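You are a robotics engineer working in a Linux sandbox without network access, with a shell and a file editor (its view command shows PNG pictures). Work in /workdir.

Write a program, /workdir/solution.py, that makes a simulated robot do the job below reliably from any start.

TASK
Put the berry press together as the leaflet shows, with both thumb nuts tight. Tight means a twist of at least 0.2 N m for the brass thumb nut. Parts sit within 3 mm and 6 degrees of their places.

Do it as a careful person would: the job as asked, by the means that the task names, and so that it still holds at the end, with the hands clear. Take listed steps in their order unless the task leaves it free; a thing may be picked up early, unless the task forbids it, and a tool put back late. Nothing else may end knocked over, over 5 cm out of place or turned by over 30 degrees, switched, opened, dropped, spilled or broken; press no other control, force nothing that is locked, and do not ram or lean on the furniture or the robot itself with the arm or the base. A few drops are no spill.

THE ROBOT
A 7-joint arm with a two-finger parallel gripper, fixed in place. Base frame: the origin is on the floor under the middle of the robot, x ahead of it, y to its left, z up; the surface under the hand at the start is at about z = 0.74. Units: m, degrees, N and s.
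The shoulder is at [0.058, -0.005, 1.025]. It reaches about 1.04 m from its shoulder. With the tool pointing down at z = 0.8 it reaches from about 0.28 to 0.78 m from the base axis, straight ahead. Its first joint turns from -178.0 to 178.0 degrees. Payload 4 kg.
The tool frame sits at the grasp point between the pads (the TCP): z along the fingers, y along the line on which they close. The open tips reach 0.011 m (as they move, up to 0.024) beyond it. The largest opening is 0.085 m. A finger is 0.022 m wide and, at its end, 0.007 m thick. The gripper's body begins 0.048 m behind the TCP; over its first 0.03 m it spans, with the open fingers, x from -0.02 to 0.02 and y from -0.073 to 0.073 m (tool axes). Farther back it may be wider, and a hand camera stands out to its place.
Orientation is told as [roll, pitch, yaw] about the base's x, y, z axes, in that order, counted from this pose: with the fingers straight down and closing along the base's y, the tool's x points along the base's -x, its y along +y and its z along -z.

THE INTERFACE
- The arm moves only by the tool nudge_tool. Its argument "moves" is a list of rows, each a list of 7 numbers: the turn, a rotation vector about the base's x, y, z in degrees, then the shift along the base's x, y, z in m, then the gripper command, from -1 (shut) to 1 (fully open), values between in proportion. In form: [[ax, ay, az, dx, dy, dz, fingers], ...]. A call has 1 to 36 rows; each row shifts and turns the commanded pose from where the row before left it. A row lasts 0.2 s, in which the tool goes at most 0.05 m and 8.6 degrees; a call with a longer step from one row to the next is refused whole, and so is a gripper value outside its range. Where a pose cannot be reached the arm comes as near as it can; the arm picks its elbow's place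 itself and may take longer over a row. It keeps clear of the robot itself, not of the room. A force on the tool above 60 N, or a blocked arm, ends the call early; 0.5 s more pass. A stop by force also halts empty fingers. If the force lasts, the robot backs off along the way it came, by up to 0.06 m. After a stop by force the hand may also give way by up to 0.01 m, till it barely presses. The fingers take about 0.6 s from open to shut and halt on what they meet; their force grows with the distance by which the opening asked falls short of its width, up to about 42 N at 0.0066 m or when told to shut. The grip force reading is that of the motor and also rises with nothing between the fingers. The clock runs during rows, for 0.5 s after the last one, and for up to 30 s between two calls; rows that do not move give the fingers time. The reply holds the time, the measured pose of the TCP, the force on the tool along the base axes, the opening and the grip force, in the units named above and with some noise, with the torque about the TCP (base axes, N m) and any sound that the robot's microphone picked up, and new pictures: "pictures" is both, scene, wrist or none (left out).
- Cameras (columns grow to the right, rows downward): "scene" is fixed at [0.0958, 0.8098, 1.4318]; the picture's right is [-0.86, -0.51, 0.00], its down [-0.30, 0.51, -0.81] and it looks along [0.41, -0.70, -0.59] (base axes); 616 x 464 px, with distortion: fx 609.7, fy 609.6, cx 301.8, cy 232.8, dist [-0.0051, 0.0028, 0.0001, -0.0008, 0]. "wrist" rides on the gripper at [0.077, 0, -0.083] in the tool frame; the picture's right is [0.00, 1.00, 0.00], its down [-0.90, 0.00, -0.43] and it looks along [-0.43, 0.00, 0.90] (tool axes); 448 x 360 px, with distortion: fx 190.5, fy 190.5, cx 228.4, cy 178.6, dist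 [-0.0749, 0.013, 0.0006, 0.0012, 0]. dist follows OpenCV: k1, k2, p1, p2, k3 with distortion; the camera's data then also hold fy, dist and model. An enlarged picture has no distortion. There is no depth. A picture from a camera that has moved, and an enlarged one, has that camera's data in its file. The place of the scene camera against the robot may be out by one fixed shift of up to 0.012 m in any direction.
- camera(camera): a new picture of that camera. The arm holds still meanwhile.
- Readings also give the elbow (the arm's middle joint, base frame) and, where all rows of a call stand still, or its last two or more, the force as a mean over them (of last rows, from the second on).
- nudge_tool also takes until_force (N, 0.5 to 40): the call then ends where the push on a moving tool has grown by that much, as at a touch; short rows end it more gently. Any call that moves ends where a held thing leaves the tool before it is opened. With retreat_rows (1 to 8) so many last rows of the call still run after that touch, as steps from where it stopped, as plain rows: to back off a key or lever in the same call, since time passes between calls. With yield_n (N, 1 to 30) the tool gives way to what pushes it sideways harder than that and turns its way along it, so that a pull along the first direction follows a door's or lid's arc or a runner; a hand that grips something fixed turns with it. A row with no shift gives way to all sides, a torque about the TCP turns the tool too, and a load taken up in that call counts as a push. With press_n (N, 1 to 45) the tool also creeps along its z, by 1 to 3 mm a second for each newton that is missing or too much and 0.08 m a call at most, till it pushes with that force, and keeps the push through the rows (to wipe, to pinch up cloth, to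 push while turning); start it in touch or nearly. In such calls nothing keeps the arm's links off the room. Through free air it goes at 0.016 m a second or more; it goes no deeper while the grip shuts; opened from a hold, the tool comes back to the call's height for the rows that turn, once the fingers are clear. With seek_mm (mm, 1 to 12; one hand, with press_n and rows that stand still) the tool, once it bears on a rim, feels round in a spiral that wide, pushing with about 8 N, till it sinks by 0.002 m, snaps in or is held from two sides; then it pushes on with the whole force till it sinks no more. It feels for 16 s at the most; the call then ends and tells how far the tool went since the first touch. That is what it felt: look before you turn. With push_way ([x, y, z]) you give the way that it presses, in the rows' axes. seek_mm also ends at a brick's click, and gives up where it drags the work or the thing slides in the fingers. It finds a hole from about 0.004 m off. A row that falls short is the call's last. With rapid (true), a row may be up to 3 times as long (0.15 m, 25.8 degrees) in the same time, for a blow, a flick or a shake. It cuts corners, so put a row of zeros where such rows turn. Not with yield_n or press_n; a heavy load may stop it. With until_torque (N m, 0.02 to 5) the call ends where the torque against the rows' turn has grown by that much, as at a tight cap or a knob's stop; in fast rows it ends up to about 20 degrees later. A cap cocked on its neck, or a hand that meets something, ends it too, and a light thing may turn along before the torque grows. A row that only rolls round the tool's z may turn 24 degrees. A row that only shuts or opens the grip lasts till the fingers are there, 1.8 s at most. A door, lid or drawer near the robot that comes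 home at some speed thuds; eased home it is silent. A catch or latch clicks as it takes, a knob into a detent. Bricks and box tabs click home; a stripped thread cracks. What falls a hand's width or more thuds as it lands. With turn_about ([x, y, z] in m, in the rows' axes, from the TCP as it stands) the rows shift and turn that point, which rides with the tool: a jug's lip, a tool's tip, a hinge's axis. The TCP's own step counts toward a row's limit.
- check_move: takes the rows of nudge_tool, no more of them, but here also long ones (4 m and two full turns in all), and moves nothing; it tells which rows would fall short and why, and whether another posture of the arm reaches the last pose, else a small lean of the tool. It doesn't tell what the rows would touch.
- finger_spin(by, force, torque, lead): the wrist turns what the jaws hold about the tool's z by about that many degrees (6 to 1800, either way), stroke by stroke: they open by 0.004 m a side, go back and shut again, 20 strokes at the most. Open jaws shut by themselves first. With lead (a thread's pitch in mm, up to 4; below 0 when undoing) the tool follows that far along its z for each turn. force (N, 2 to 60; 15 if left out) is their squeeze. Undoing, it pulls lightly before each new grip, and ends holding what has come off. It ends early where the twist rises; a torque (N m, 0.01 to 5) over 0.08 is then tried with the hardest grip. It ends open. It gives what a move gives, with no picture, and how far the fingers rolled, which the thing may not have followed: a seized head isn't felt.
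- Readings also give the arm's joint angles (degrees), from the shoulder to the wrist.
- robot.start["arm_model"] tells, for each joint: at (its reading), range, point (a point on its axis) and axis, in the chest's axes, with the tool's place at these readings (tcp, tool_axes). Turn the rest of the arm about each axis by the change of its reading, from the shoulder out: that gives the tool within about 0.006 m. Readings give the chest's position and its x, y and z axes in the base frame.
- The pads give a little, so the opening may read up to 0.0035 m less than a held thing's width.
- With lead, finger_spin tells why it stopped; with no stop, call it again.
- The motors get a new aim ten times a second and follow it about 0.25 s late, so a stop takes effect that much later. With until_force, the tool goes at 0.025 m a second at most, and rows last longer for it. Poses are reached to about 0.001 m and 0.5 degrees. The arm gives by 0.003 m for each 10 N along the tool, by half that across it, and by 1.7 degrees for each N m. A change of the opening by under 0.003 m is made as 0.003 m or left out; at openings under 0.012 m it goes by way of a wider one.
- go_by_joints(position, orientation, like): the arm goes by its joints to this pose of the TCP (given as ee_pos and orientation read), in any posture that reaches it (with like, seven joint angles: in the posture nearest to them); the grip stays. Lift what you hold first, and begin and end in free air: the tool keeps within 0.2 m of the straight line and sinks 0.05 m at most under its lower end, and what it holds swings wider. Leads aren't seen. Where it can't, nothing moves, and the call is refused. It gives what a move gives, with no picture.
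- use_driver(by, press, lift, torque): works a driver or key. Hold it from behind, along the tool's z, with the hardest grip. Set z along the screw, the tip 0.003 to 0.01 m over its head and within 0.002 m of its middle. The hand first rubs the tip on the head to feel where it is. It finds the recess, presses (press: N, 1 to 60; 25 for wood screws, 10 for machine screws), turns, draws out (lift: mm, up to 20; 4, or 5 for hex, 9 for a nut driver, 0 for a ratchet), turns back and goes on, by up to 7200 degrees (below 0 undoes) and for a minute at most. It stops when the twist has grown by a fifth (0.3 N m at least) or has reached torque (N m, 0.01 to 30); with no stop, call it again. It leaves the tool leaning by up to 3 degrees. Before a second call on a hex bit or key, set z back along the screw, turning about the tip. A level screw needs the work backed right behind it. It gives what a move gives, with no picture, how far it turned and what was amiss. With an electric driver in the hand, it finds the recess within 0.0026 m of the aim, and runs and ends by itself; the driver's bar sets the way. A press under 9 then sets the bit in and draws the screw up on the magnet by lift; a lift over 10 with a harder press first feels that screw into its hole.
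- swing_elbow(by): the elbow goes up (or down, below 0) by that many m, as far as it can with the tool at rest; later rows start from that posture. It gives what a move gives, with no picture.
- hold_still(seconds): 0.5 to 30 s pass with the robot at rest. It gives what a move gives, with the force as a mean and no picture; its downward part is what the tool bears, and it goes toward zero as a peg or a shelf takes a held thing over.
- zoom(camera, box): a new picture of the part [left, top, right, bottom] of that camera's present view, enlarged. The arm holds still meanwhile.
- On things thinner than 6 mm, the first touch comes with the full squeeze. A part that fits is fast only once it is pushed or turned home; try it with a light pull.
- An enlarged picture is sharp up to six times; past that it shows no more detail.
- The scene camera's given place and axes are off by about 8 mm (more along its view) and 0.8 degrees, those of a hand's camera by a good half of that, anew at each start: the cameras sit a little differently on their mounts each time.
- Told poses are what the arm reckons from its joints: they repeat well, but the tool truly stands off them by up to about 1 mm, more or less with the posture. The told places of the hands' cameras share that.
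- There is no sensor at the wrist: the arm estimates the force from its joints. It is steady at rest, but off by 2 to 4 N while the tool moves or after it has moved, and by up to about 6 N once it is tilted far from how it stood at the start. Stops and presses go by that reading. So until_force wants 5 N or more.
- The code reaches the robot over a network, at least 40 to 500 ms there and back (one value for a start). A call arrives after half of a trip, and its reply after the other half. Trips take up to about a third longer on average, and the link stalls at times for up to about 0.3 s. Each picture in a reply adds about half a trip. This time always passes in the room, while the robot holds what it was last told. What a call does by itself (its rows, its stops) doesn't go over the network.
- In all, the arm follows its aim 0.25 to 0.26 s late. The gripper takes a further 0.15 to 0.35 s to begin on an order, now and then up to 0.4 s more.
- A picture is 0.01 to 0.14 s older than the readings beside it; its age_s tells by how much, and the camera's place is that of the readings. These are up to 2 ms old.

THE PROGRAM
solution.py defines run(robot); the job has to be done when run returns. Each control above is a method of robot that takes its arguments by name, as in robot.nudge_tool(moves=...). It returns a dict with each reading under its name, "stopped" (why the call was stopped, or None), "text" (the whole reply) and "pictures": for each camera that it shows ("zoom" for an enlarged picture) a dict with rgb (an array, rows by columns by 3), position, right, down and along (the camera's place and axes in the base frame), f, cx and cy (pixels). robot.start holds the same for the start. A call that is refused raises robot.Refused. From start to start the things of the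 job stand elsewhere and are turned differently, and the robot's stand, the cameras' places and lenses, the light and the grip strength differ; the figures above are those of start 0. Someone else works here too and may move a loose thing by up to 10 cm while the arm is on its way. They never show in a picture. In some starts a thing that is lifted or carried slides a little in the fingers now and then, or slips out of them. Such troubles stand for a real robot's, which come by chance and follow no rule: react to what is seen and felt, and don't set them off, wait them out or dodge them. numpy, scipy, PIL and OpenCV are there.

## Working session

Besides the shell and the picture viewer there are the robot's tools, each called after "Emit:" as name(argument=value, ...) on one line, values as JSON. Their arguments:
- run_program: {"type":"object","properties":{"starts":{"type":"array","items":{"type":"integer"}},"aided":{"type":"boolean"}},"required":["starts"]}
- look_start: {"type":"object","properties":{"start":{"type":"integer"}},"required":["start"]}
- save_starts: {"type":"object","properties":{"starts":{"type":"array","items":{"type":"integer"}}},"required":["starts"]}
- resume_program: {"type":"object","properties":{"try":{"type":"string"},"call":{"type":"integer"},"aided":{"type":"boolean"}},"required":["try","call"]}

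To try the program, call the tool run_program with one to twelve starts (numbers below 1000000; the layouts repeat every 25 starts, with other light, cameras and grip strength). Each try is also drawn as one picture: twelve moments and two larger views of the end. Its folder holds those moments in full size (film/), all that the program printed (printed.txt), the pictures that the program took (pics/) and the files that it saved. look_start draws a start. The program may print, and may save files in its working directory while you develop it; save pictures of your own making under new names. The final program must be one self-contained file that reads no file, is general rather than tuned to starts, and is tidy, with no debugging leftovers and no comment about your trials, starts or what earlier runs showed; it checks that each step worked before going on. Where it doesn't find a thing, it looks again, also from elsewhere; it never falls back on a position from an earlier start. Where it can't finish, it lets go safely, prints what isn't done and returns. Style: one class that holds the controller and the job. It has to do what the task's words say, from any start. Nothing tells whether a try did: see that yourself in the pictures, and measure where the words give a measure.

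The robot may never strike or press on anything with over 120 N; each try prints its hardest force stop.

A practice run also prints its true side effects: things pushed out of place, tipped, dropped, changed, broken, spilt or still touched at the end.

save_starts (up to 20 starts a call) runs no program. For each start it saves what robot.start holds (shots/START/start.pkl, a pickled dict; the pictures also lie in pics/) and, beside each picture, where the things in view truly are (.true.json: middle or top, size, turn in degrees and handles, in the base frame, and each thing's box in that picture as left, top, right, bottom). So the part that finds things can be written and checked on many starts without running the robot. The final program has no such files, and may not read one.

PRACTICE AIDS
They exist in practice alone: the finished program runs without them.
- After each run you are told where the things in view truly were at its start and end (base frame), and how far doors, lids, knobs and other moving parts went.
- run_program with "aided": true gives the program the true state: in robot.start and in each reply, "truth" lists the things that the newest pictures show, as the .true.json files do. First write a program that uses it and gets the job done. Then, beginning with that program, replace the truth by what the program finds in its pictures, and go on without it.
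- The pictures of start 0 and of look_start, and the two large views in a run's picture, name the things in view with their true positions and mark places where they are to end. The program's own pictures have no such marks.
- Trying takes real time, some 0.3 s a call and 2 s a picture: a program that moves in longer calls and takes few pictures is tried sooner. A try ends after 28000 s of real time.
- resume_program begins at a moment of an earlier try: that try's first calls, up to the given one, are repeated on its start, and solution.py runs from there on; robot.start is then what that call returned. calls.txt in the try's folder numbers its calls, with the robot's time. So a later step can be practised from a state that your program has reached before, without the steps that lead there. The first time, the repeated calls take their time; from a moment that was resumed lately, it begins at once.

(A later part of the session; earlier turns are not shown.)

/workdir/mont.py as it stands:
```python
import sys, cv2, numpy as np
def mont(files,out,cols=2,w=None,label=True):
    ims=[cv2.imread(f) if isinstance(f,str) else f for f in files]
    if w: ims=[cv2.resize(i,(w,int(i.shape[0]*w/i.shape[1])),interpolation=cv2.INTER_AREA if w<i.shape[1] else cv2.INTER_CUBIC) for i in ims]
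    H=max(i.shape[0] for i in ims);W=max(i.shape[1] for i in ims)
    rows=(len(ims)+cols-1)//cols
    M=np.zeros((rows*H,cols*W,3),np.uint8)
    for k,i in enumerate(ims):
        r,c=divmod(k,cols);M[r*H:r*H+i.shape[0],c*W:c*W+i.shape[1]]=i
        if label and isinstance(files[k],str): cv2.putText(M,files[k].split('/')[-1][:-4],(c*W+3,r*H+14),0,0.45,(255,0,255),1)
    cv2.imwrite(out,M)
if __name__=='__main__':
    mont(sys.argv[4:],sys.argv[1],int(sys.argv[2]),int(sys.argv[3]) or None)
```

View /workdir/v/a.png

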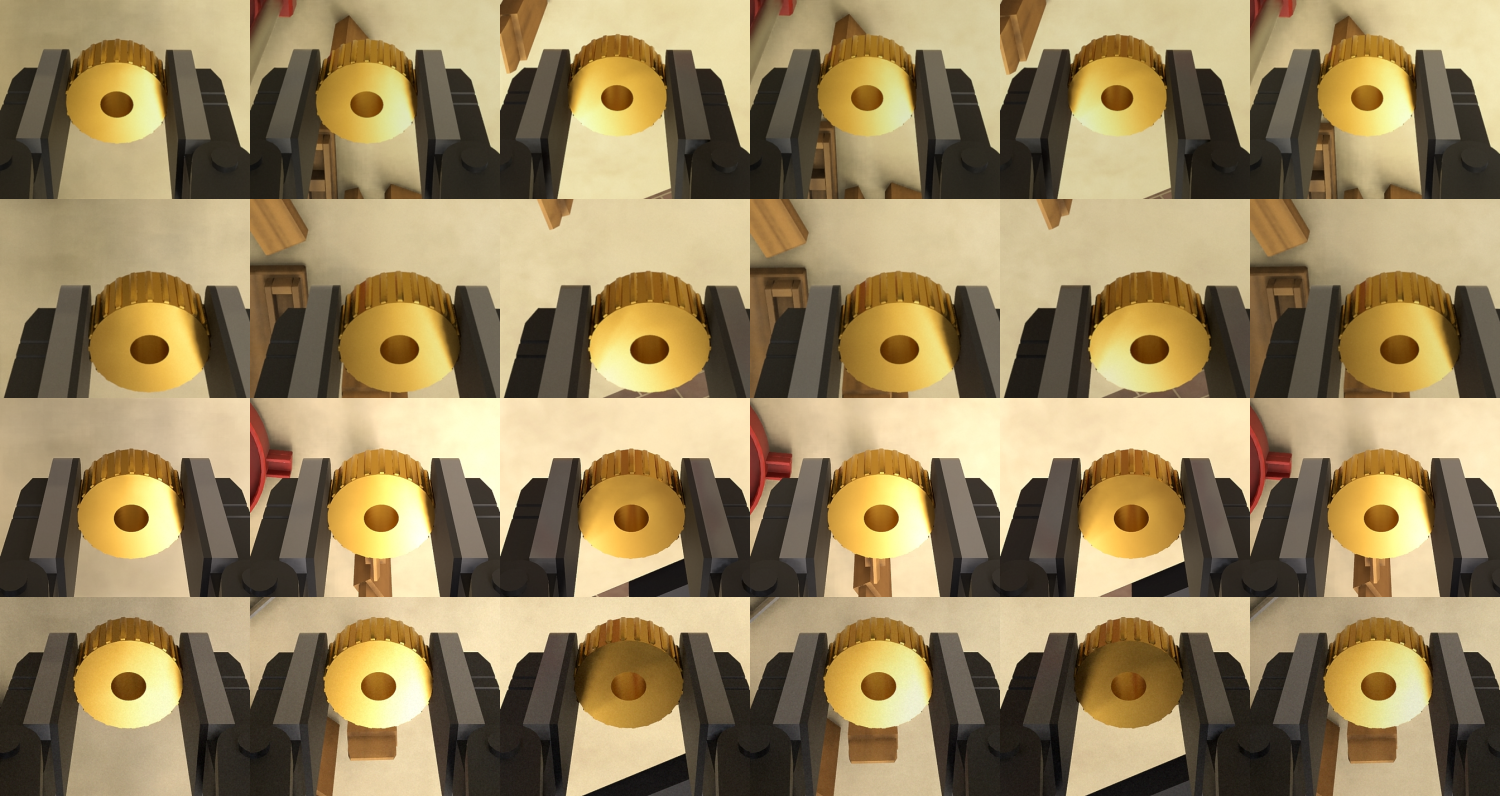

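```bash
cd /workdir && ls && cat src/a_geom.py
```

```text
cal0.py
cal1.py
d4.npy
dbg.py
e1.py
e2.py
e3.py
e4.py
e5.py
e6.py
m2.py
meas.py
mont.py
obs.pkl
pics
runs
shots
showlog.py
solution.py
src
start0
v
xlib.py
import itertools
from types import SimpleNamespace as Record

import cv2
import numpy as np
from scipy import ndimage
from scipy.optimize import least_squares
from scipy.spatial.transform import Rotation

MM = 0.001
UP = np.array([0.0, 0.0, 1.0])
TOOL_DOWN = np.diag([-1.0, 1.0, -1.0])


# ---------------------------------------------------------------- poses (4 x 4 matrices)

def rot(vector):
    """Rotation matrix of a rotation vector in radians."""
    return cv2.Rodrigues(np.array(vector, float))[0]


def rotvec(matrix):
    return Rotation.from_matrix(matrix).as_rotvec()


def pose(position=(0, 0, 0), axes=None):
    out = np.eye(4)
    out[:3, 3] = position
    if axes is not None:
        out[:3, :3] = axes
    return out


def shift(x=0.0, y=0.0, z=0.0):
    return pose((x, y, z))


def turn(x=0.0, y=0.0, z=0.0):
    """Pose that turns by a rotation vector in degrees."""
    return pose(axes=rot(np.radians([x, y, z])))


def inverse(frame):
    return pose(-frame[:3, :3].T @ frame[:3, 3], frame[:3, :3].T)


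def apply(frame, points):
    return np.asarray(points, float) @ frame[:3, :3].T + frame[:3, 3]


def nudged(frame, step):
    """The frame moved by six numbers (m, radians) along and about its own axes."""
    return frame @ pose(step[:3], rot(step[3:]))


def heading(vector):
    return np.degrees(np.arctan2(vector[1], vector[0]))


def wrap(angle, period=360.0):
    return (angle + period / 2) % period - period / 2


def lean(frame):
    """Angle in degrees between the frame's z and the vertical."""
    return np.degrees(np.arccos(np.clip(frame[2, 2], -1, 1)))


def apart(a, b):
    """Distance (m) and angle (degrees) between two poses."""
    return (np.linalg.norm(a[:3, 3] - b[:3, 3]),
            np.degrees(np.linalg.norm(rotvec(a[:3, :3].T @ b[:3, :3]))))


def between(a, b, part):
    return pose(a[:3, 3] + part * (b[:3, 3] - a[:3, 3]),
                rot(part * rotvec(b[:3, :3] @ a[:3, :3].T)) @ a[:3, :3])


def unit(vectors):
    return vectors / (np.linalg.norm(vectors, axis=-1, keepdims=True) + 1e-12)


# ---------------------------------------------------------------- shapes (built in mm, kept in m)

def ring(radius, sides=24, phase=0.5):
    angle = (np.arange(sides) + phase) * 2 * np.pi / sides
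    return radius * np.c_[np.cos(angle), np.sin(angle)]


def octagon(apothem):
    return ring(apothem / np.cos(np.pi / 8), 8)


def rectangle(length, width):
    return np.array([[1, 1], [-1, 1], [-1, -1], [1, -1]]) * [length / 2, width / 2]


def prism(outline, low, high, top=None, at=None, drawn="bst"):
    """Convex solid between two outlines; drawn names its visible edges: bottom, sides, top."""
    n = len(outline)
    corners = np.r_[np.c_[outline, np.full(n, low)],
                    np.c_[outline if top is None else top, np.full(n, high)]] * MM
    at = np.eye(4) if at is None else at
    corners = apply(at, corners)
    i = np.arange(n)
    j = (i + 1) % n
    side = unit(np.cross(corners[j] - corners[i], corners[i + n] - corners[i]))
    normals = np.r_[side, [-at[:3, 2], at[:3, 2]]]
    offsets = (normals * corners[np.r_[i, 0, n]]).sum(1)
    kinds = {"b": (i, j, i, i * 0 + n), "s": (i, i + n, (i - 1) % n, i),
             "t": (i + n, j + n, i, i * 0 + n + 1)}
    edges = [np.stack([corners[a], corners[b], normals[c], normals[d]], 1)
             for a, b, c, d in (kinds[kind] for kind in drawn)]
    return Record(corners=corners, planes=np.c_[normals, offsets],
                  edges=np.concatenate(edges) if edges else np.zeros((0, 4, 3)))


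def marking(outline, height, at=None, closed=True):
    """A line on an upper face, such as the rim of a hole."""
    at = np.eye(4) if at is None else at
    points = apply(at, np.c_[outline, np.full(len(outline), height)] * MM)
    up = np.tile(at[:3, 2], (len(points), 1))
    edges = np.stack([points, np.roll(points, -1, 0), up, up], 1)
    return Record(corners=points, planes=None, edges=edges if closed else edges[:-1])


def shape(parts):
    """Joins solids and markings into one thing that can be drawn, hide others and be hit."""
    solids = [part for part in parts if part.planes is not None]
    edges = np.concatenate([part.edges for part in parts])
    fold = (edges[:, 2] * edges[:, 3]).sum(1)
    corners = np.concatenate([part.corners for part in parts])
    middle = (corners.min(0) + corners.max(0)) / 2
    return Record(solids=solids, edges=edges, crease=(fold < 0.87) | (fold > 0.99999),
                  planes=np.concatenate([solid.planes for solid in solids]),
                  first=np.cumsum([0] + [len(solid.planes) for solid in solids[:-1]]),
                  corners=corners, middle=middle,
                  radius=np.linalg.norm(corners - middle, axis=1).max())


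def hidden(eye, points, body, frame, margin=0.15 * MM):
    """Which points the body at that frame hides from the eye; a margin below 0 swells the body."""
    back = inverse(frame)
    eye, rays = apply(back, eye), apply(back, points) - apply(back, eye)
    nearest = np.clip(rays @ (body.middle - eye) / (rays ** 2).sum(1), 0, 1)
    near = np.linalg.norm(eye + rays * nearest[:, None] - body.middle, axis=1) < body.radius + 0.005
    out = np.zeros(len(points), bool)
    if near.any():
        speed = rays[near] @ body.planes[:, :3].T
        speed[np.abs(speed) < 1e-12] = 1e-12
        when = (body.planes[:, 3] - margin - body.planes[:, :3] @ eye) / speed
        enters = np.maximum.reduceat(np.where(speed < 0, when, 0), body.first, axis=1)
        leaves = np.minimum.reduceat(np.where(speed > 0, when, 1), body.first, axis=1)
        out[near] = (np.maximum(enters, 0) < np.minimum(leaves, 1)).any(1)
    return out


def distance_to(points, body, frame):
    """A lower bound of each point's distance from the body; below 0 inside it."""
    local = apply(inverse(frame), points)
    gaps = local @ body.planes[:, :3].T - body.planes[:, 3]
    return np.maximum.reduceat(gaps, body.first, axis=1).min(1)
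```

```bash
cd /workdir && cat src/c_vision.py && cat xlib.py
```

```text
# ---------------------------------------------------------------- pictures

def make_view(picture):
    """A picture with its camera; told is the camera's pose as reported, frame as corrected."""
    u, _, vt = np.linalg.svd(np.array([picture["right"], picture["down"], picture["along"]]).T)
    told = pose(picture["position"], u @ vt)
    return Record(told=told, frame=told, rgb=np.asarray(picture["rgb"]), slopes=None, tool=None,
                  hand=None, focal=np.array([picture["f"], picture.get("fy", picture["f"])]),
                  centre=np.array([picture["cx"], picture["cy"]]),
                  dist=np.array(picture.get("dist", [0.0] * 5), float))


def distort(view, xy):
    k1, k2, p1, p2, k3 = view.dist
    x, y = xy[..., 0], xy[..., 1]
    r2 = np.minimum(x * x + y * y, 4.0)
    gain = 1 + r2 * (k1 + r2 * (k2 + r2 * k3))
    return np.stack([x * gain + 2 * p1 * x * y + p2 * (r2 + 2 * x * x),
                     y * gain + 2 * p2 * x * y + p1 * (r2 + 2 * y * y)], -1)


def project(view, points, frame=None):
    local = apply(inverse(view.frame if frame is None else frame), points)
    xy = local[..., :2] / np.maximum(local[..., 2:], 1e-4)
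    return (distort(view, xy) if view.dist.any() else xy) * view.focal + view.centre


def unproject(view, pixels, height):
    """Where the rays of these pixels meet a level plane."""
    seen = (np.asarray(pixels, float) - view.centre) / view.focal
    xy = seen.copy()
    for _ in range(8):
        xy += seen - distort(view, xy)
    rays = np.concatenate([xy, np.ones_like(xy[..., :1])], -1) @ view.frame[:3, :3].T
    return view.frame[:3, 3] + rays * (height - view.frame[2, 3]) / np.minimum(rays[..., 2:], -1e-6)


def within(view, pixels, border=2.0):
    rows, columns = view.rgb.shape[:2]
    return ((pixels[..., 0] > border) & (pixels[..., 0] < columns - 1 - border)
            & (pixels[..., 1] > border) & (pixels[..., 1] < rows - 1 - border))


def sample(image, pixels, outside=0):
    """Bilinear values of an image at an array of pixels of any shape."""
    flat = np.clip(pixels.reshape(-1, 2), -9, 9999).astype(np.float32)
    padded = np.resize(flat, (-(-len(flat) // 512), 512, 2))
    values = cv2.remap(image, padded, None, cv2.INTER_LINEAR, borderValue=[outside] * 4)
    return values.reshape(-1, *image.shape[2:])[:len(flat)].reshape(pixels.shape[:-1] + image.shape[2:])


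def edge_strength(view, pixels, normals):
    """Relative contrast across a line through each pixel, less that along it."""
    if view.slopes is None:
        image = cv2.GaussianBlur(view.rgb.astype(np.float32), (0, 0), 0.7)
        level = cv2.GaussianBlur(image.mean(2), (0, 0), 6)[..., None] + 40
        view.slopes = [cv2.Scharr(image, -1, dx, 1 - dx) / 32 / level for dx in (1, 0)]
    gx, gy = (sample(slope, pixels) for slope in view.slopes)
    nx, ny = normals[..., :1], normals[..., 1:]
    return np.linalg.norm(gx * nx + gy * ny, axis=-1) - 0.7 * np.linalg.norm(gx * ny - gy * nx, axis=-1)


def outline(view, body, frame, others=(), spacing=4.0):
    """Points along those edges of the body that the view shows, with their normals in the picture."""
    eye = view.frame[:3, 3]
    start, end, left, right = np.moveaxis(body.edges, 1, 0)
    sight = apply(inverse(frame), eye) - (start + end) / 2
    a, b = (unit(sight) * left).sum(1), (unit(sight) * right).sum(1)
    shown = np.flatnonzero((a * b < 0) | ((a > 0) & (b > 0) & body.crease))
    span = project(view, apply(frame, end[shown])) - project(view, apply(frame, start[shown]))
    length = np.minimum(np.linalg.norm(span, axis=1), 1500)
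    total = np.cumsum(length)
    marks = np.arange(spacing / 2, total[-1] if len(total) else 0, spacing)
    k = np.searchsorted(total, marks)
    edge, part = shown[k], 1 - (total[k] - marks) / length[k]
    local = start[edge] + part[:, None] * (end[edge] - start[edge])
    points = apply(frame, local)
    pixels = project(view, points)
    keep = within(view, pixels, 3)
    blockers = [(body, frame, 0.1 * MM)] + [(other, at, -0.7 * MM) for other, at in others]
    if view.hand is not None:
        blockers.append((view.hand, view.tool, 0.0))
    for other, at, margin in blockers:
        keep[keep] = ~hidden(eye, points[keep], other, at, margin)
    normals = unit(span[k])[:, ::-1] * [1, -1]
    return Record(view=view, local=local[keep], pixels=pixels[keep], normals=normals[keep],
                  edge=edge[keep], part=part[keep], rim=(a * b < 0)[edge[keep]])


def find_edges(line, reach):
    """Adds the three best edges of the picture within reach (pixels) across each outline point."""
    step = 0.5 if reach <= 8 else 1.0
    offsets = np.arange(-reach - step, reach + 1.5 * step, step)
    normals = line.normals[:, None]
    across = line.pixels[:, None] + offsets[:, None] * normals
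    along = 1.2 * normals[..., ::-1] * [1, -1]
    strength = sum(edge_strength(line.view, across + k * along, normals) for k in (-1, 0, 1)) / 3
    before, here, after = strength[:, :-2], strength[:, 1:-1], strength[:, 2:]
    peaks = np.where((here > before) & (here >= after), np.maximum(here - 0.008, 0), 0)
    places = offsets[1:-1] + step * np.clip(
        0.5 * (after - before) / np.maximum(2 * here - before - after, 1e-9), -1, 1)
    best = np.argsort(-peaks, axis=1)[:, :3]
    peaks = np.take_along_axis(peaks, best, 1)
    line.found, line.trust = np.take_along_axis(places, best, 1), peaks / (peaks + 0.03)
    return line


def match(line, moved, width):
    """Weight of each outline point and the edge it is drawn to, once it has moved so far across."""
    liking = line.trust * np.exp(-0.5 * ((line.found - moved[:, None]) / width) ** 2)
    total = liking.sum(1)
    return total / (total + 0.25), (liking * line.found).sum(1) / (total + 1e-9)


import numpy as np, pickle, cv2, time
from scipy.spatial.transform import Rotation as Rot
R0=np.diag([-1.,1.,-1.])
def rv(v): return Rot.from_rotvec(v).as_matrix()
def Rz(d): return rv([0,0,np.radians(d)])
def Ry(d): return rv([0,np.radians(d),0])
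def Rx(d): return rv([np.radians(d),0,0])
def from_rpy(o): return Rot.from_euler('xyz',o,degrees=True).as_matrix()@R0
def to_rpy(R): return Rot.from_matrix(R@R0).as_euler('xyz',degrees=True)
CAMP=np.array([0.077,0,-0.083])
class X:
    def __init__(s,robot):
        s.r=robot; s.g=1.0; s.log=[]; s.take(robot.start); s.cp=s.p.copy(); s.cR=s.R.copy()
    def take(s,rep):
        s.rep=rep
        if 'ee_pos' in rep:
            s.p=np.array(rep['ee_pos']); s.R=from_rpy(rep['orientation']); s.q=np.array(rep['joint angles'])
        return rep
    def rows(s,p,R,g=None,step=0.04,ang=8):
        if g is not None: s.g=g
        d=np.array(p)-s.cp; w=np.degrees(Rot.from_matrix(R@s.cR.T).as_rotvec()); s.cp=np.array(p,float); s.cR=R
        n=int(max(1,np.ceil(np.linalg.norm(d)/step),np.ceil(np.linalg.norm(w)/ang)))
        return [[*(w/n),*(d/n),s.g]]*n
    def go(s,p,R=None,g=None,step=0.04,ang=8,still=0,**k):
        R=s.cR if R is None else R
        rows=s.rows(p,R,g,step,ang)+[[0]*6+[s.g]]*still
        while rows:
            s.take(s.r.nudge_tool(moves=[[float(v) for v in r] for r in rows[:36]],**k)); rows=rows[36:]
            if s.rep['stopped']: s.cp=s.p.copy(); s.cR=s.R.copy(); break
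        e=(s.p-p)*1000
        print('go',np.round(p,4),'err mm',e.round(1),'deg',np.degrees(Rot.from_matrix(s.R@R.T).as_rotvec()).round(2),'q',s.q,'F',s.rep['wrist_force'],'w',s.rep['grip_width'],s.rep['grip_force'],s.rep['stopped'] or '')
        return s.rep
    def grip(s,w):
        s.g=float(np.clip(w/0.085*2-1,-1,1)); s.take(s.r.nudge_tool(moves=[[0]*6+[s.g]]))
        print('grip',w,s.rep['grip_width'],s.rep['grip_force'],s.rep['wrist_force'])
    def jgo(s,p,R,like=None):
        k=dict(like=[float(v) for v in like]) if like is not None else {}
        s.take(s.r.go_by_joints(position=[float(v) for v in p],orientation=[float(v) for v in to_rpy(R)],**k))
        s.cp=np.array(p,float); s.cR=R
        print('jgo',np.round(p,4),'err',((s.p-p)*1000).round(1),'q',s.q,s.rep['time_s'])
    def keep(s,tag,pic):
        s.log.append(dict(tag=tag,pic=pic,p=s.p.copy(),R=s.R.copy(),q=s.q.copy(),w=s.rep.get('grip_width')))
    def snap(s,tag,cam='wrist'):
        rep=s.r.camera(camera=cam); s.keep(tag,rep['pictures'][cam]); return rep
    def zoom(s,tag,P,half,cam='wrist'):
        c=s.r.start['pictures'][cam]
        if cam=='wrist':
            Rc=s.R@np.array([[0,1,0],[-0.9021,0,-0.4316],[-0.4316,0,0.9021]]).T; pc=s.p+s.R@CAMP
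        else: Rc=np.array([c['right'],c['down'],c['along']]).T; pc=np.array(c['position'])
        v=Rc.T@(np.array(P)-pc); u=v[:2]/v[2]; u=u*(1+c['dist'][0]*u@u)*c['f']+[c['cx'],c['cy']]
        H,W=c['rgb'].shape[:2]; h=max(half/v[2]*c['f'],H/12); h=min(h,H/2); w=h*W/H
        x=np.clip(u[0],w,W-w); y=np.clip(u[1],h,H-h)
        rep=s.r.zoom(camera=cam,box=[int(x-w),int(y-h),int(x+w),int(y+h)]); s.keep(tag,rep['pictures']['zoom']); return rep
    def save(s,name='log.pkl'): pickle.dump(s.log,open(name,'wb'))
def things(rep,name): return [t for t in rep['truth'] if t['name']==name]
class Kin:
    def __init__(s,st):
        m=st['arm_model']; s.at=np.array(m['at']); s.pt=np.array(m['point']); s.ax=np.array(m['axis']); s.ax/=np.linalg.norm(s.ax,axis=1)[:,None]
        s.c=np.array(st['chest position']); s.p0=np.array(m['tcp']); s.R0=np.array(m['tool_axes']).T; s.rng=np.array(m['range'])
    def fk(s,q):
        R=np.eye(3);t=np.zeros(3);P=[];A=[]
        for i in range(7):
            P.append(R@s.pt[i]+t);A.append(R@s.ax[i])
            Q=rv(s.ax[i]*np.radians(q[i]-s.at[i])); t=R@(s.pt[i]-Q@s.pt[i])+t; R=R@Q
        return R@s.p0+t+s.c,R@s.R0,np.array(P)+s.c,np.array(A)
    def ik(s,p,R):
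        az=np.degrees(np.arctan2(p[1],p[0]-0.06)); yaw=np.degrees(np.arctan2(R[1,1],R[0,1]))-90
        q=np.array([az,35,0,75,0,70,(180+yaw-az+180)%360-180.])
        for it in range(60):
            pp,RR,P,A=s.fk(q); e=np.r_[p-pp,0.3*Rot.from_matrix(R@RR.T).as_rotvec()]
            if np.linalg.norm(e)<1e-4: break
            J=np.r_[np.cross(A,pp-P).T,0.3*A.T]; J[:,2]=0
            d=J.T@np.linalg.solve(J@J.T+1e-4*np.eye(6),e); d*=min(1,0.3/np.abs(d).max()); q=q+np.degrees(d); q[3]=max(q[3],2)
        q[6]=(q[6]+180)%360-180
        return q,np.linalg.norm(e)<1e-3 and np.all(q>=s.rng[:,0]) and np.all(q<=s.rng[:,1])
def look(P,yaw,dist,tilt=0,side=0):
    """camera's axis on P, tool tilted by tilt (25.5: camera straight down)"""
    R=Rz(yaw)@Rx(side)@R0@Ry(tilt)
    a=R@np.array([-0.4316,0,0.9021])
    return np.array(P)-a*dist-R@CAMP,R
```

```bash
cd /workdir && cat m2.py dbg.py cal0.py meas.py; cat e6.py; python3 -c "
import pickle
s=pickle.load(open('shots/0/start.pkl','rb'))
print(s.keys()); print(s['arm_model']); print(s['text'])
"; cat shots/0/*scene*.true.json | head -60
```

```text
from dbg import *
import meas
L=meas.L
def views(*tags):
    out=[]
    for e in L:
        if e['tag'] in tags:
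            v=make_view(e['pic']); v.frame=nudged(v.told,meas.d); out.append(v)
    return out
def stave(p): return shape([prism(rectangle(p.w,p.t),0,p.h),prism(rectangle(p.w2,p.t2),p.h,p.h2,drawn='bs'),prism(rectangle(p.w2,p.t2),p.h2,p.h3,rectangle(p.w3,p.t3),drawn='st')])
V=views('stave'); b,F=shapefit(V,stave,dict(w=34,t=14,h=84,w2=33,t2=6.4,h2=94,h3=100,w3=30,t3=3),shift(0.4843,0.1333,0.74)@turn(z=126.5),posefree=(0,1,2,5))
ims=[draw(v,[(b,f)]) for v,f in zip(V,F)][1:5:3]
def nut(p): return shape([prism(ring(p.r),0,p.h),marking(ring(p.b),p.h)])
V=views('nut'); b,F=shapefit(V,nut,dict(r=13.2,h=14,b=4.2),shift(0.468,0.016,0.74))
ims+=[draw(v,[(b,f)]) for v,f in zip(V,F)][:1]
def hoop(p):
    o,i=octagon(p.o),octagon(p.i); P=[]
    for k in range(8): P.append(prism(np.array([o[k],o[(k+1)%8],i[(k+1)%8],i[k]]),0,p.h,drawn=''))
    P+=[Record(corners=o[:0].reshape(0,3),planes=None,edges=prism(o,0,p.h).edges),marking(i,p.h),marking(octagon(p.ib),0)]
    for s in (1,-1): P+=[prism(rectangle(p.lw,p.l-p.o)+[0,s*(p.l+p.o)/2],p.l0,p.l1),]
    return shape(P)
V=views('hoop'); b,F=shapefit(V,hoop,dict(o=59.5,i=57,ib=57.5,h=16,l=82,lw=12,l0=0,l1=16),shift(0.517,-0.218,0.74)@turn(z=-86))
ims+=[draw(v,[(b,f)]) for v,f in zip(V,F)][1:3]
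def bar(p):
    P=[prism(rectangle(2*p.l,p.w),0,p.h),prism(ring(p.br),p.h,p.bh),prism(ring(p.sr),p.bh,p.h0,drawn='s'),prism(ring(p.hr),p.h0,p.h1),prism(ring(p.tr),-p.tl,p.tl,at=shift(z=p.tz*MM)@turn(y=90))]
    for s in (1,-1): P+=[prism(ring(p.er)+[s*p.e,0],0,p.eh),marking(ring(p.b)+[s*p.e,0],p.eh)]
    return shape(P)
V=views('bar'); b,F=shapefit(V,bar,dict(l=78,w=26,h=14,br=12,bh=20,sr=5,h0=44,h1=59,hr=9,tr=4,tl=42,tz=52,er=13.5,e=92,eh=14,b=4.4),shift(0.76,-0.273,0.74)@turn(z=1.5))
ims+=[draw(v,[(b,f)]) for v,f in zip(V,F)][:1]
def plunger(p): return shape([prism(ring(p.r,48),0,p.h),prism(ring(p.s),p.h,p.c),prism(ring(p.cr),p.c,p.top-1,drawn='bs'),prism(ring(p.cr),p.top-1,p.top,ring(p.ct),drawn='st')])
V=views('plunger'); b,F=shapefit(V,plunger,dict(r=43.5,h=10,s=10.5,c=94,cr=11,ct=10,top=102),shift(0.77,0.333,0.74))
ims+=[draw(v,[(b,f)]) for v,f in zip(V,F)][:1]
def pan(p):
    P=[prism(ring(p.r,48),0,p.h),marking(ring(p.ri,48),p.h),prism(octagon(p.o),p.h,p.oh,drawn='st'),marking(octagon(p.s),p.oh)]
    for k in range(8):
        for s in (1,-1): P.append(marking(np.array([[47,s*p.pw],[59,s*p.pw]]),p.wh,turn(z=45*k),False))
        P.append(marking(np.array([[p.po,-16],[p.po,16]]),p.wh,turn(z=45*k),False))
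    for s in (1,-1):
        a=shift(s*p.e*MM)
        P+=[prism(rectangle(p.bl,p.bw),0,p.bh,at=a),prism(ring(p.rr),p.bh,p.rh,at=a),prism(ring(p.sr),p.rh,p.sh,at=a,drawn='s'),prism(ring(p.sr),p.sh,p.top,ring(p.tr),at=a,drawn='st')]
    return shape(P)
V=views('pan','panw')+views('rod')[:2]+views('rod')[4:5]; b,F=shapefit(V,pan,dict(r=80,ri=77,h=20,o=65,oh=36,s=45,pw=17.3,po=60.3,wh=35,e=92,bl=26,bw=26,bh=20,rr=7.5,rh=145,sr=4,sh=166,top=169,tr=2.5),shift(0.63467,0.09218,0.74)@turn(z=-1.2),reaches=(16,12,8,6,3,2,2))
ims+=[draw(v,[(b,f)]) for v,f in [(V[i],F[i]) for i in (2,12)]]
mont(ims,'v/a.png',3,640)
import pickle,sys
exec(open('/workdir/src/a_geom.py').read()); exec(open('/workdir/src/c_vision.py').read())
from mont import mont
def draw(view,items,k=2,crop=False):
    im=cv2.resize(view.rgb[...,::-1],None,fx=k,fy=k,interpolation=cv2.INTER_CUBIC).copy(); allp=[]
    for i,(b,f) in enumerate(items):
        l=outline(view,b,f,[o for j,o in enumerate(items) if j!=i],spacing=5/k)
        for p in l.pixels: cv2.circle(im,tuple(int(round(v*16)) for v in (p+.5)*k-.5),10,(255,255,0),-1,cv2.LINE_AA,4)
        allp+=list(l.pixels)
    if crop and allp:
        a=np.maximum(np.min(allp,0)*k-20,0).astype(int);b=(np.max(allp,0)*k+20).astype(int); im=im[a[1]:b[1],a[0]:b[0]]
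    return im
def shapefit(views,build,par,frame,free=None,reaches=(12,6,3,2,2),posefree=(0,1,5),vs=0.0003):
    names=[k for k in par if free is None or k in free]; n=len(names); m=len(posefree)
    x=np.r_[[par[k] for k in names],np.zeros(m+3*len(views))]; x0=x.copy()
    def un(x):
        b=build(Record(**{**par,**dict(zip(names,x))})); s=np.zeros(6); s[list(posefree)]=x[n:n+m]*np.array([MM]*3+[0.01]*3)[list(posefree)]
        return b,[shift(*(t*MM))@nudged(frame,s) for t in x[n+m:].reshape(-1,3)],nudged(frame,s)
    for reach in reaches:
        b,F,_=un(x); lines=[find_edges(outline(v,b,f,spacing=3),reach) for v,f in zip(views,F)]
        def moved(x):
            b,F,_=un(x); return [((project(l.view,apply(f,b.edges[l.edge,0]+l.part[:,None]*(b.edges[l.edge,1]-b.edges[l.edge,0])))-l.pixels)*l.normals).sum(1) for l,f in zip(lines,F)]
        m0=np.concatenate(moved(x)); J=np.array([(np.concatenate(moved(x+0.01*e))-m0)/0.01 for e in np.eye(len(x))]).T
        Lall=Record(found=np.concatenate([l.found for l in lines]),trust=np.concatenate([l.trust for l in lines])); dx=np.zeros(len(x))
        pr=np.r_[np.full(n,1/3.),np.full(m,1/10.),np.full(3*len(views),MM/vs)]**2
        for w in np.geomspace(reach/2,max(reach/5,0.5),8):
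            wt,t=match(Lall,J@dx,w); wt=wt/w**2/4; Hs=J.T@(J*wt[:,None])+np.diag(pr); dx=np.linalg.solve(Hs,J.T@(wt*t)-pr*(x-x0))
        x=x+dx
    sd=np.sqrt(np.diag(np.linalg.inv(Hs)))
    print({k:f'{v:.2f}±{s:.2f}' for k,v,s in zip(names,x,sd)}); b,F,f=un(x); print(' pose',f[:3,3].round(4),round(heading(f[:,0]),2),'views',x[n+m:].round(1))
    return b,F
from xlib import *
from scipy.optimize import least_squares
from scipy import ndimage as ndi
L=pickle.load(open('runs/004_start0/log.pkl','rb'))
def cam(e,d):
    c=e['pic']; Rc=np.array([c['right'],c['down'],c['along']]).T; u,_,vt=np.linalg.svd(Rc); Rc=u@vt
    return np.array(c['position'])+Rc@d[:3],Rc@rv(d[3:6])
def proj(e,d,P):
    p,Rc=cam(e,d); v=(P-p)@Rc; c=e['pic']; return v[:,:2]/v[:,2:]*c['f']+[c['cx'],c['cy']]
def back(e,d,uv,z):
    p,Rc=cam(e,d); c=e['pic']; r=np.c_[(np.array(uv,float).reshape(-1,2)-[c['cx'],c['cy']])/c['f'],np.ones(len(np.reshape(uv,(-1,2))))]@Rc.T
    return p+r*((z-p[2])/r[:,2])[:,None]
def holes(e):
    g=e['pic']['rgb'].astype(np.float32)[...,1]; 
    cl=cv2.morphologyEx(g,cv2.MORPH_CLOSE,cv2.getStructuringElement(cv2.MORPH_ELLIPSE,(17,17)))
    bh=(cl-g)/cl
    n,lab,st,ce=cv2.connectedComponentsWithStats((bh>0.25).astype(np.uint8))
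    out=[]
    for i in range(1,n):
        if 15<st[i,4]<150 and max(st[i,2:4])<15:
            m=ndi.binary_dilation(lab==i,iterations=2); w=np.clip(bh-0.08,0,1)*m; yy,xx=np.nonzero(m); out.append([(xx*w[yy,xx]).sum()/w.sum(),(yy*w[yy,xx]).sum()/w.sum()])
    return np.array(out)
if __name__=='__main__':
    V=[e for e in L if e['tag']=='pan']; d=np.zeros(6); obs=[]
    for e in V:
        h=holes(e); P=back(e,d,h,0.768)[:,:2]; k=np.linalg.norm(P-[0.634,0.082],axis=1)<0.042; h=h[k];P=P[k]
        c=P.mean(0); c=P[np.argmin(np.linalg.norm(P-c,axis=1))]; r=np.linalg.norm(P-c,axis=1); a=np.degrees(np.arctan2(*(P-c).T[::-1]))
        print(len(h),c.round(4),[ (np.median(r[abs(r-k*0.011)<0.004]).round(4), np.median(a[abs(r-k*0.011)<0.004]%(60/k)).round(1)) for k in (1,2,3)])
        obs.append((h,P-c))
    pickle.dump(obs,open('obs.pkl','wb'))
from cal0 import *
H=np.array([[0,0]]+[[k*np.cos(j*np.pi/3/k),k*np.sin(j*np.pi/3/k)] for k in (1,2,3) for j in range(6*k)])*0.012
V=[e for e in L if e['tag']=='pan']; obs=[]
def model(x): return np.c_[H,np.zeros(37)]@Rz(x[2]).T+[x[0],x[1],x[3]]
for e in V:
    h=holes(e); P=back(e,np.zeros(6),h,0.768)[:,:2]
    M=model([0,0,-1.7,0])[:,:2]*1.012
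    best=max(P,key=lambda c:(np.linalg.norm(P[:,None]-M[None]-c,axis=2).min(1)<0.0015).sum())
    D=np.linalg.norm(P[:,None]-M[None]-best,axis=2); k=D.min(1)<0.0015
    obs.append((h[k],D.argmin(1)[k]))
n=len(V)
def res(x):
    P=model(x); t=x[10:].reshape(n,3)
    return np.concatenate([(proj(e,x[4:10],P[i]+tt)-h).ravel()/0.1 for e,(h,i),tt in zip(V,obs,t)]+[x[4:7]/0.004,x[7:10]/0.008,t.ravel()/0.0003])
r=least_squares(res,np.r_[0.634,0.092,-1.7,0.768,np.zeros(6+3*n)],x_scale='jac'); X_=r.x; d=X_[4:10]
def ortho(e,c,yaw,half,px=0.0001,axes=None):
    n=int(2*half/px); g=(np.arange(n)-n/2+.5)*px; u,v=np.meshgrid(g,-g)
    A=Rz(yaw)[:,:2].T if axes is None else np.array(axes)@Rz(yaw).T
    P=c+u.reshape(-1,1)*A[0]+v.reshape(-1,1)*A[1]
    uv=proj(e,d,P).astype(np.float32).reshape(n,n,2)
    im=cv2.remap(e['pic']['rgb'][...,::-1],uv[...,0],uv[...,1],cv2.INTER_CUBIC).copy()
    return im
def grid(im,half,px,step=0.01):
    n=im.shape[0]
    for k in range(-int(half/step),int(half/step)+1):
        u=int(round(n/2+k*step/px-.5))
        for j in range(-int(half/step),int(half/step)+1):
            w=int(round(n/2+j*step/px-.5)); cv2.drawMarker(im,(u,w),(255,255,0),cv2.MARKER_CROSS,5,1)
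        cv2.putText(im,f'{k*step*1000:.0f}',(u-8,12),0,0.35,(255,0,0),1); cv2.putText(im,f'{-k*step*1000:.0f}',(0,u+4),0,0.35,(255,0,0),1)
    return im
if __name__=='__main__':
    print(X_[:4].round(5),(d[:3]*1000).round(2),np.degrees(d[3:]).round(3),np.sqrt(np.mean(r.fun[:-6-3*n]**2))*0.1); print((X_[10:].reshape(n,3)*1000).round(2))
    print(np.sqrt(np.diag(np.linalg.inv(r.jac.T@r.jac)))[:10].round(5))
    c=np.array([X_[0],X_[1],X_[3]]); t=X_[10:].reshape(n,3)
    cv2.imwrite('v/a.png',np.hstack([grid(ortho(V[2],c+t[2],X_[2],0.075,0.00017),0.075,0.00017),grid(ortho(V[1],c+t[1],X_[2],0.075,0.00017),0.075,0.00017)]))
def run(robot):
    x=X(robot); K=Kin(robot.start)
    def jg(p,R):
        q,ok=K.ik(np.array(p),R); assert ok,(p,q); x.jgo(np.array(p),R,q)
    N=sorted(things(robot.start,'brass thumb nut'),key=lambda t:np.hypot(*t['centre'][:2]))[0]
    P=np.array([*N['centre'][:2],0.7665]); R=Rz(90)@R0
    jg(P+[0,0,0.25],R); x.grip(0.05); x.go(P+[0,0,0.05]); x.go(P,step=0.02,still=2); x.grip(0.0); x.go(P+[0,0,0.03],step=0.01,still=3); x.zoom('n',x.p-[0,0,0.015],0.025)
    x.go(P+[0,0,0.22]); x.zoom('n',x.p-[0,0,0.015],0.025)
    for i in range(4):
        x.go(P+[0.0,0.2*(1-i%2),0.22],Rz(90+60*(1-i%2))@R0); x.zoom('n',x.p-[0,0,0.015],0.025)
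        if x.rep['grip_width']<0.01: break
    x.save()
dict_keys(['stopped', 'text', 'time_s', 'ee_pos', 'orientation', 'wrist_force', 'torque', 'grip_width', 'grip_force', 'joint angles', 'elbow', 'chest position', 'chest axes', 'pictures', 'arm_model'])
{'at': [-21.86, 27.97, -50.06, 90.46, 22.23, 71.94, 148.13], 'range': [[-175.0, 175.0], [-126.0, 126.0], [-175.0, 175.0], [2.0, 145.0], [-175.0, 175.0], [-117.0, 117.0], [-175.0, 175.0]], 'point': [[0.06, 0.0, -0.1284], [0.058, -0.005, 0.0], [0.1472, -0.0476, 0.1858], [0.2363, -0.079, 0.3739], [0.4023, 0.031, 0.312], [0.4878, 0.0844, 0.2793], [0.488, 0.0846, 0.1119]], 'axis': [[0.0, 0.0, 1.0], [0.3723, 0.9281, 0.0], [-0.4353, 0.1746, -0.8832], [-0.3895, 0.848, 0.3596], [-0.8082, -0.5019, 0.3081], [-0.5276, 0.8495, -0.0004], [-0.0019, -0.0007, 1.0]], 'slides': [False, False, False, False, False, False, False], 'tcp': [0.4883, 0.0847, -0.0302], 'tool_axes': [[-1.0, 0.0004, -0.0019], [0.0004, 1.0, 0.0007], [0.0019, 0.0007, -1.0]]}
time_s: 0.0
ee_pos: [0.4883, 0.085, 0.9944]
orientation: [0.0, -0.1, 0.0]
wrist_force: [0.0, 0.0, 0.0]
torque: [0.0, 0.0, 0.0]
grip_width: 0.0853
grip_force: 0.1
joint angles: [-21.9, 28.0, -50.1, 90.5, 22.2, 71.9, 148.1]
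elbow: [0.2361, -0.0792, 1.3991]
chest position: [0.0001, 0.0001, 1.0248]
chest axes: [[1.0, 0.0004, 0.0], [-0.0004, 1.0, 0.0], [0.0, 0.0, 1.0]]cat: 'shots/0/*scene*.true.json': No such file or directory
```

View /workdir/start0/pics/000_scene.png

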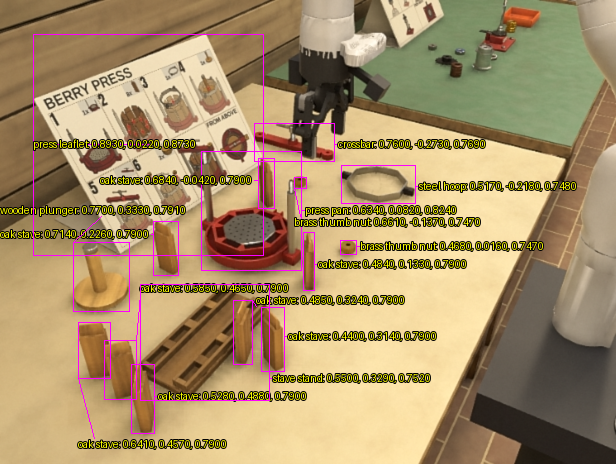

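View /workdir/start0/pics/000_wrist.png

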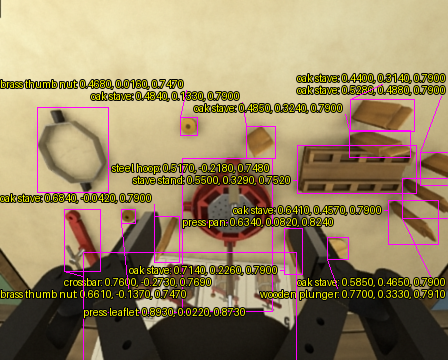

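```bash
cd /workdir && ls shots/0 shots/0/pics; python3 - <<'E'
import pickle,numpy as np
from mont import mont
ims=[pickle.load(open(f'shots/{s}/start.pkl','rb'))['pictures']['scene']['rgb'][...,::-1].copy() for s in (1,2,3,5,6,8,10,14,17)]
mont(ims,'v/a.png',3,616)
E
python3 -c "
import json,glob
d=json.load(open(glob.glob('/workdir/shots/10/pics/*scene*.true.json')[0])); print(json.dumps(d)[:1500])"
```

```text
shots/0:
pics
start.pkl

shots/0/pics:
000_scene.json
000_scene.png
000_scene.true.json
000_wrist.json
000_wrist.png
000_wrist.true.json
{"time_s": 0.0, "things": [{"name": "press pan", "centre": [0.714, -0.02, 0.824], "size": [0.21, 0.181, 0.169], "yaw": 5.0, "tilt": 0, "foot_top_z": [0.74, 0.909], "box": [197, 177, 279, 269]}, {"name": "oak stave", "centre": [0.477, 0.104, 0.79], "size": [0.034, 0.014, 0.1], "yaw": -86.0, "tilt": 0, "foot_top_z": [0.74, 0.84], "box": [288, 267, 302, 316]}, {"name": "oak stave", "centre": [0.494, 0.274, 0.757], "size": [0.034, 0.014, 0.1], "yaw": -134.0, "tilt": 90, "foot_top_z": [0.74, 0.774], "box": [221, 326, 252, 369]}, {"name": "oak stave", "centre": [0.738, 0.318, 0.747], "size": [0.034, 0.014, 0.1], "yaw": -118.0, "tilt": 90, "foot_top_z": [0.74, 0.754], "box": [110, 303, 140, 339]}, {"name": "oak stave", "centre": [0.5, -0.023, 0.79], "size": [0.034, 0.014, 0.1], "yaw": -93.0, "tilt": 0, "foot_top_z": [0.74, 0.84], "box": [311, 235, 326, 282]}, {"name": "oak stave", "centre": [0.528, 0.182, 0.79], "size": [0.034, 0.014, 0.1], "yaw": 115.0, "tilt": 0, "foot_top_z": [0.74, 0.84], "box": [245, 277, 256, 328]}, {"name": "oak stave", "centre": [0.476, 0.324, 0.79], "size": [0.034, 0.014, 0.1], "yaw": 168.0, "tilt": 0, "foot_top_z": [0.74, 0.84], "box": [215, 327, 236, 381]}, {"name": "oak stave", "centre": [0.522, 0.129, 0.79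], "size": [0.034, 0.014, 0.1], "yaw": -125.0, "tilt": 0, "foot_top_z": [0.74, 0.84], "box": [260, 267, 279, 313]}, {"name": "oak stave", "centre": [0.691, 0.42, 0.79], "size": [0.034, 0.014, 0.1], "yaw": 131.0, "tilt": 0, "foot_top_z": [0.74, 0.84], "
```

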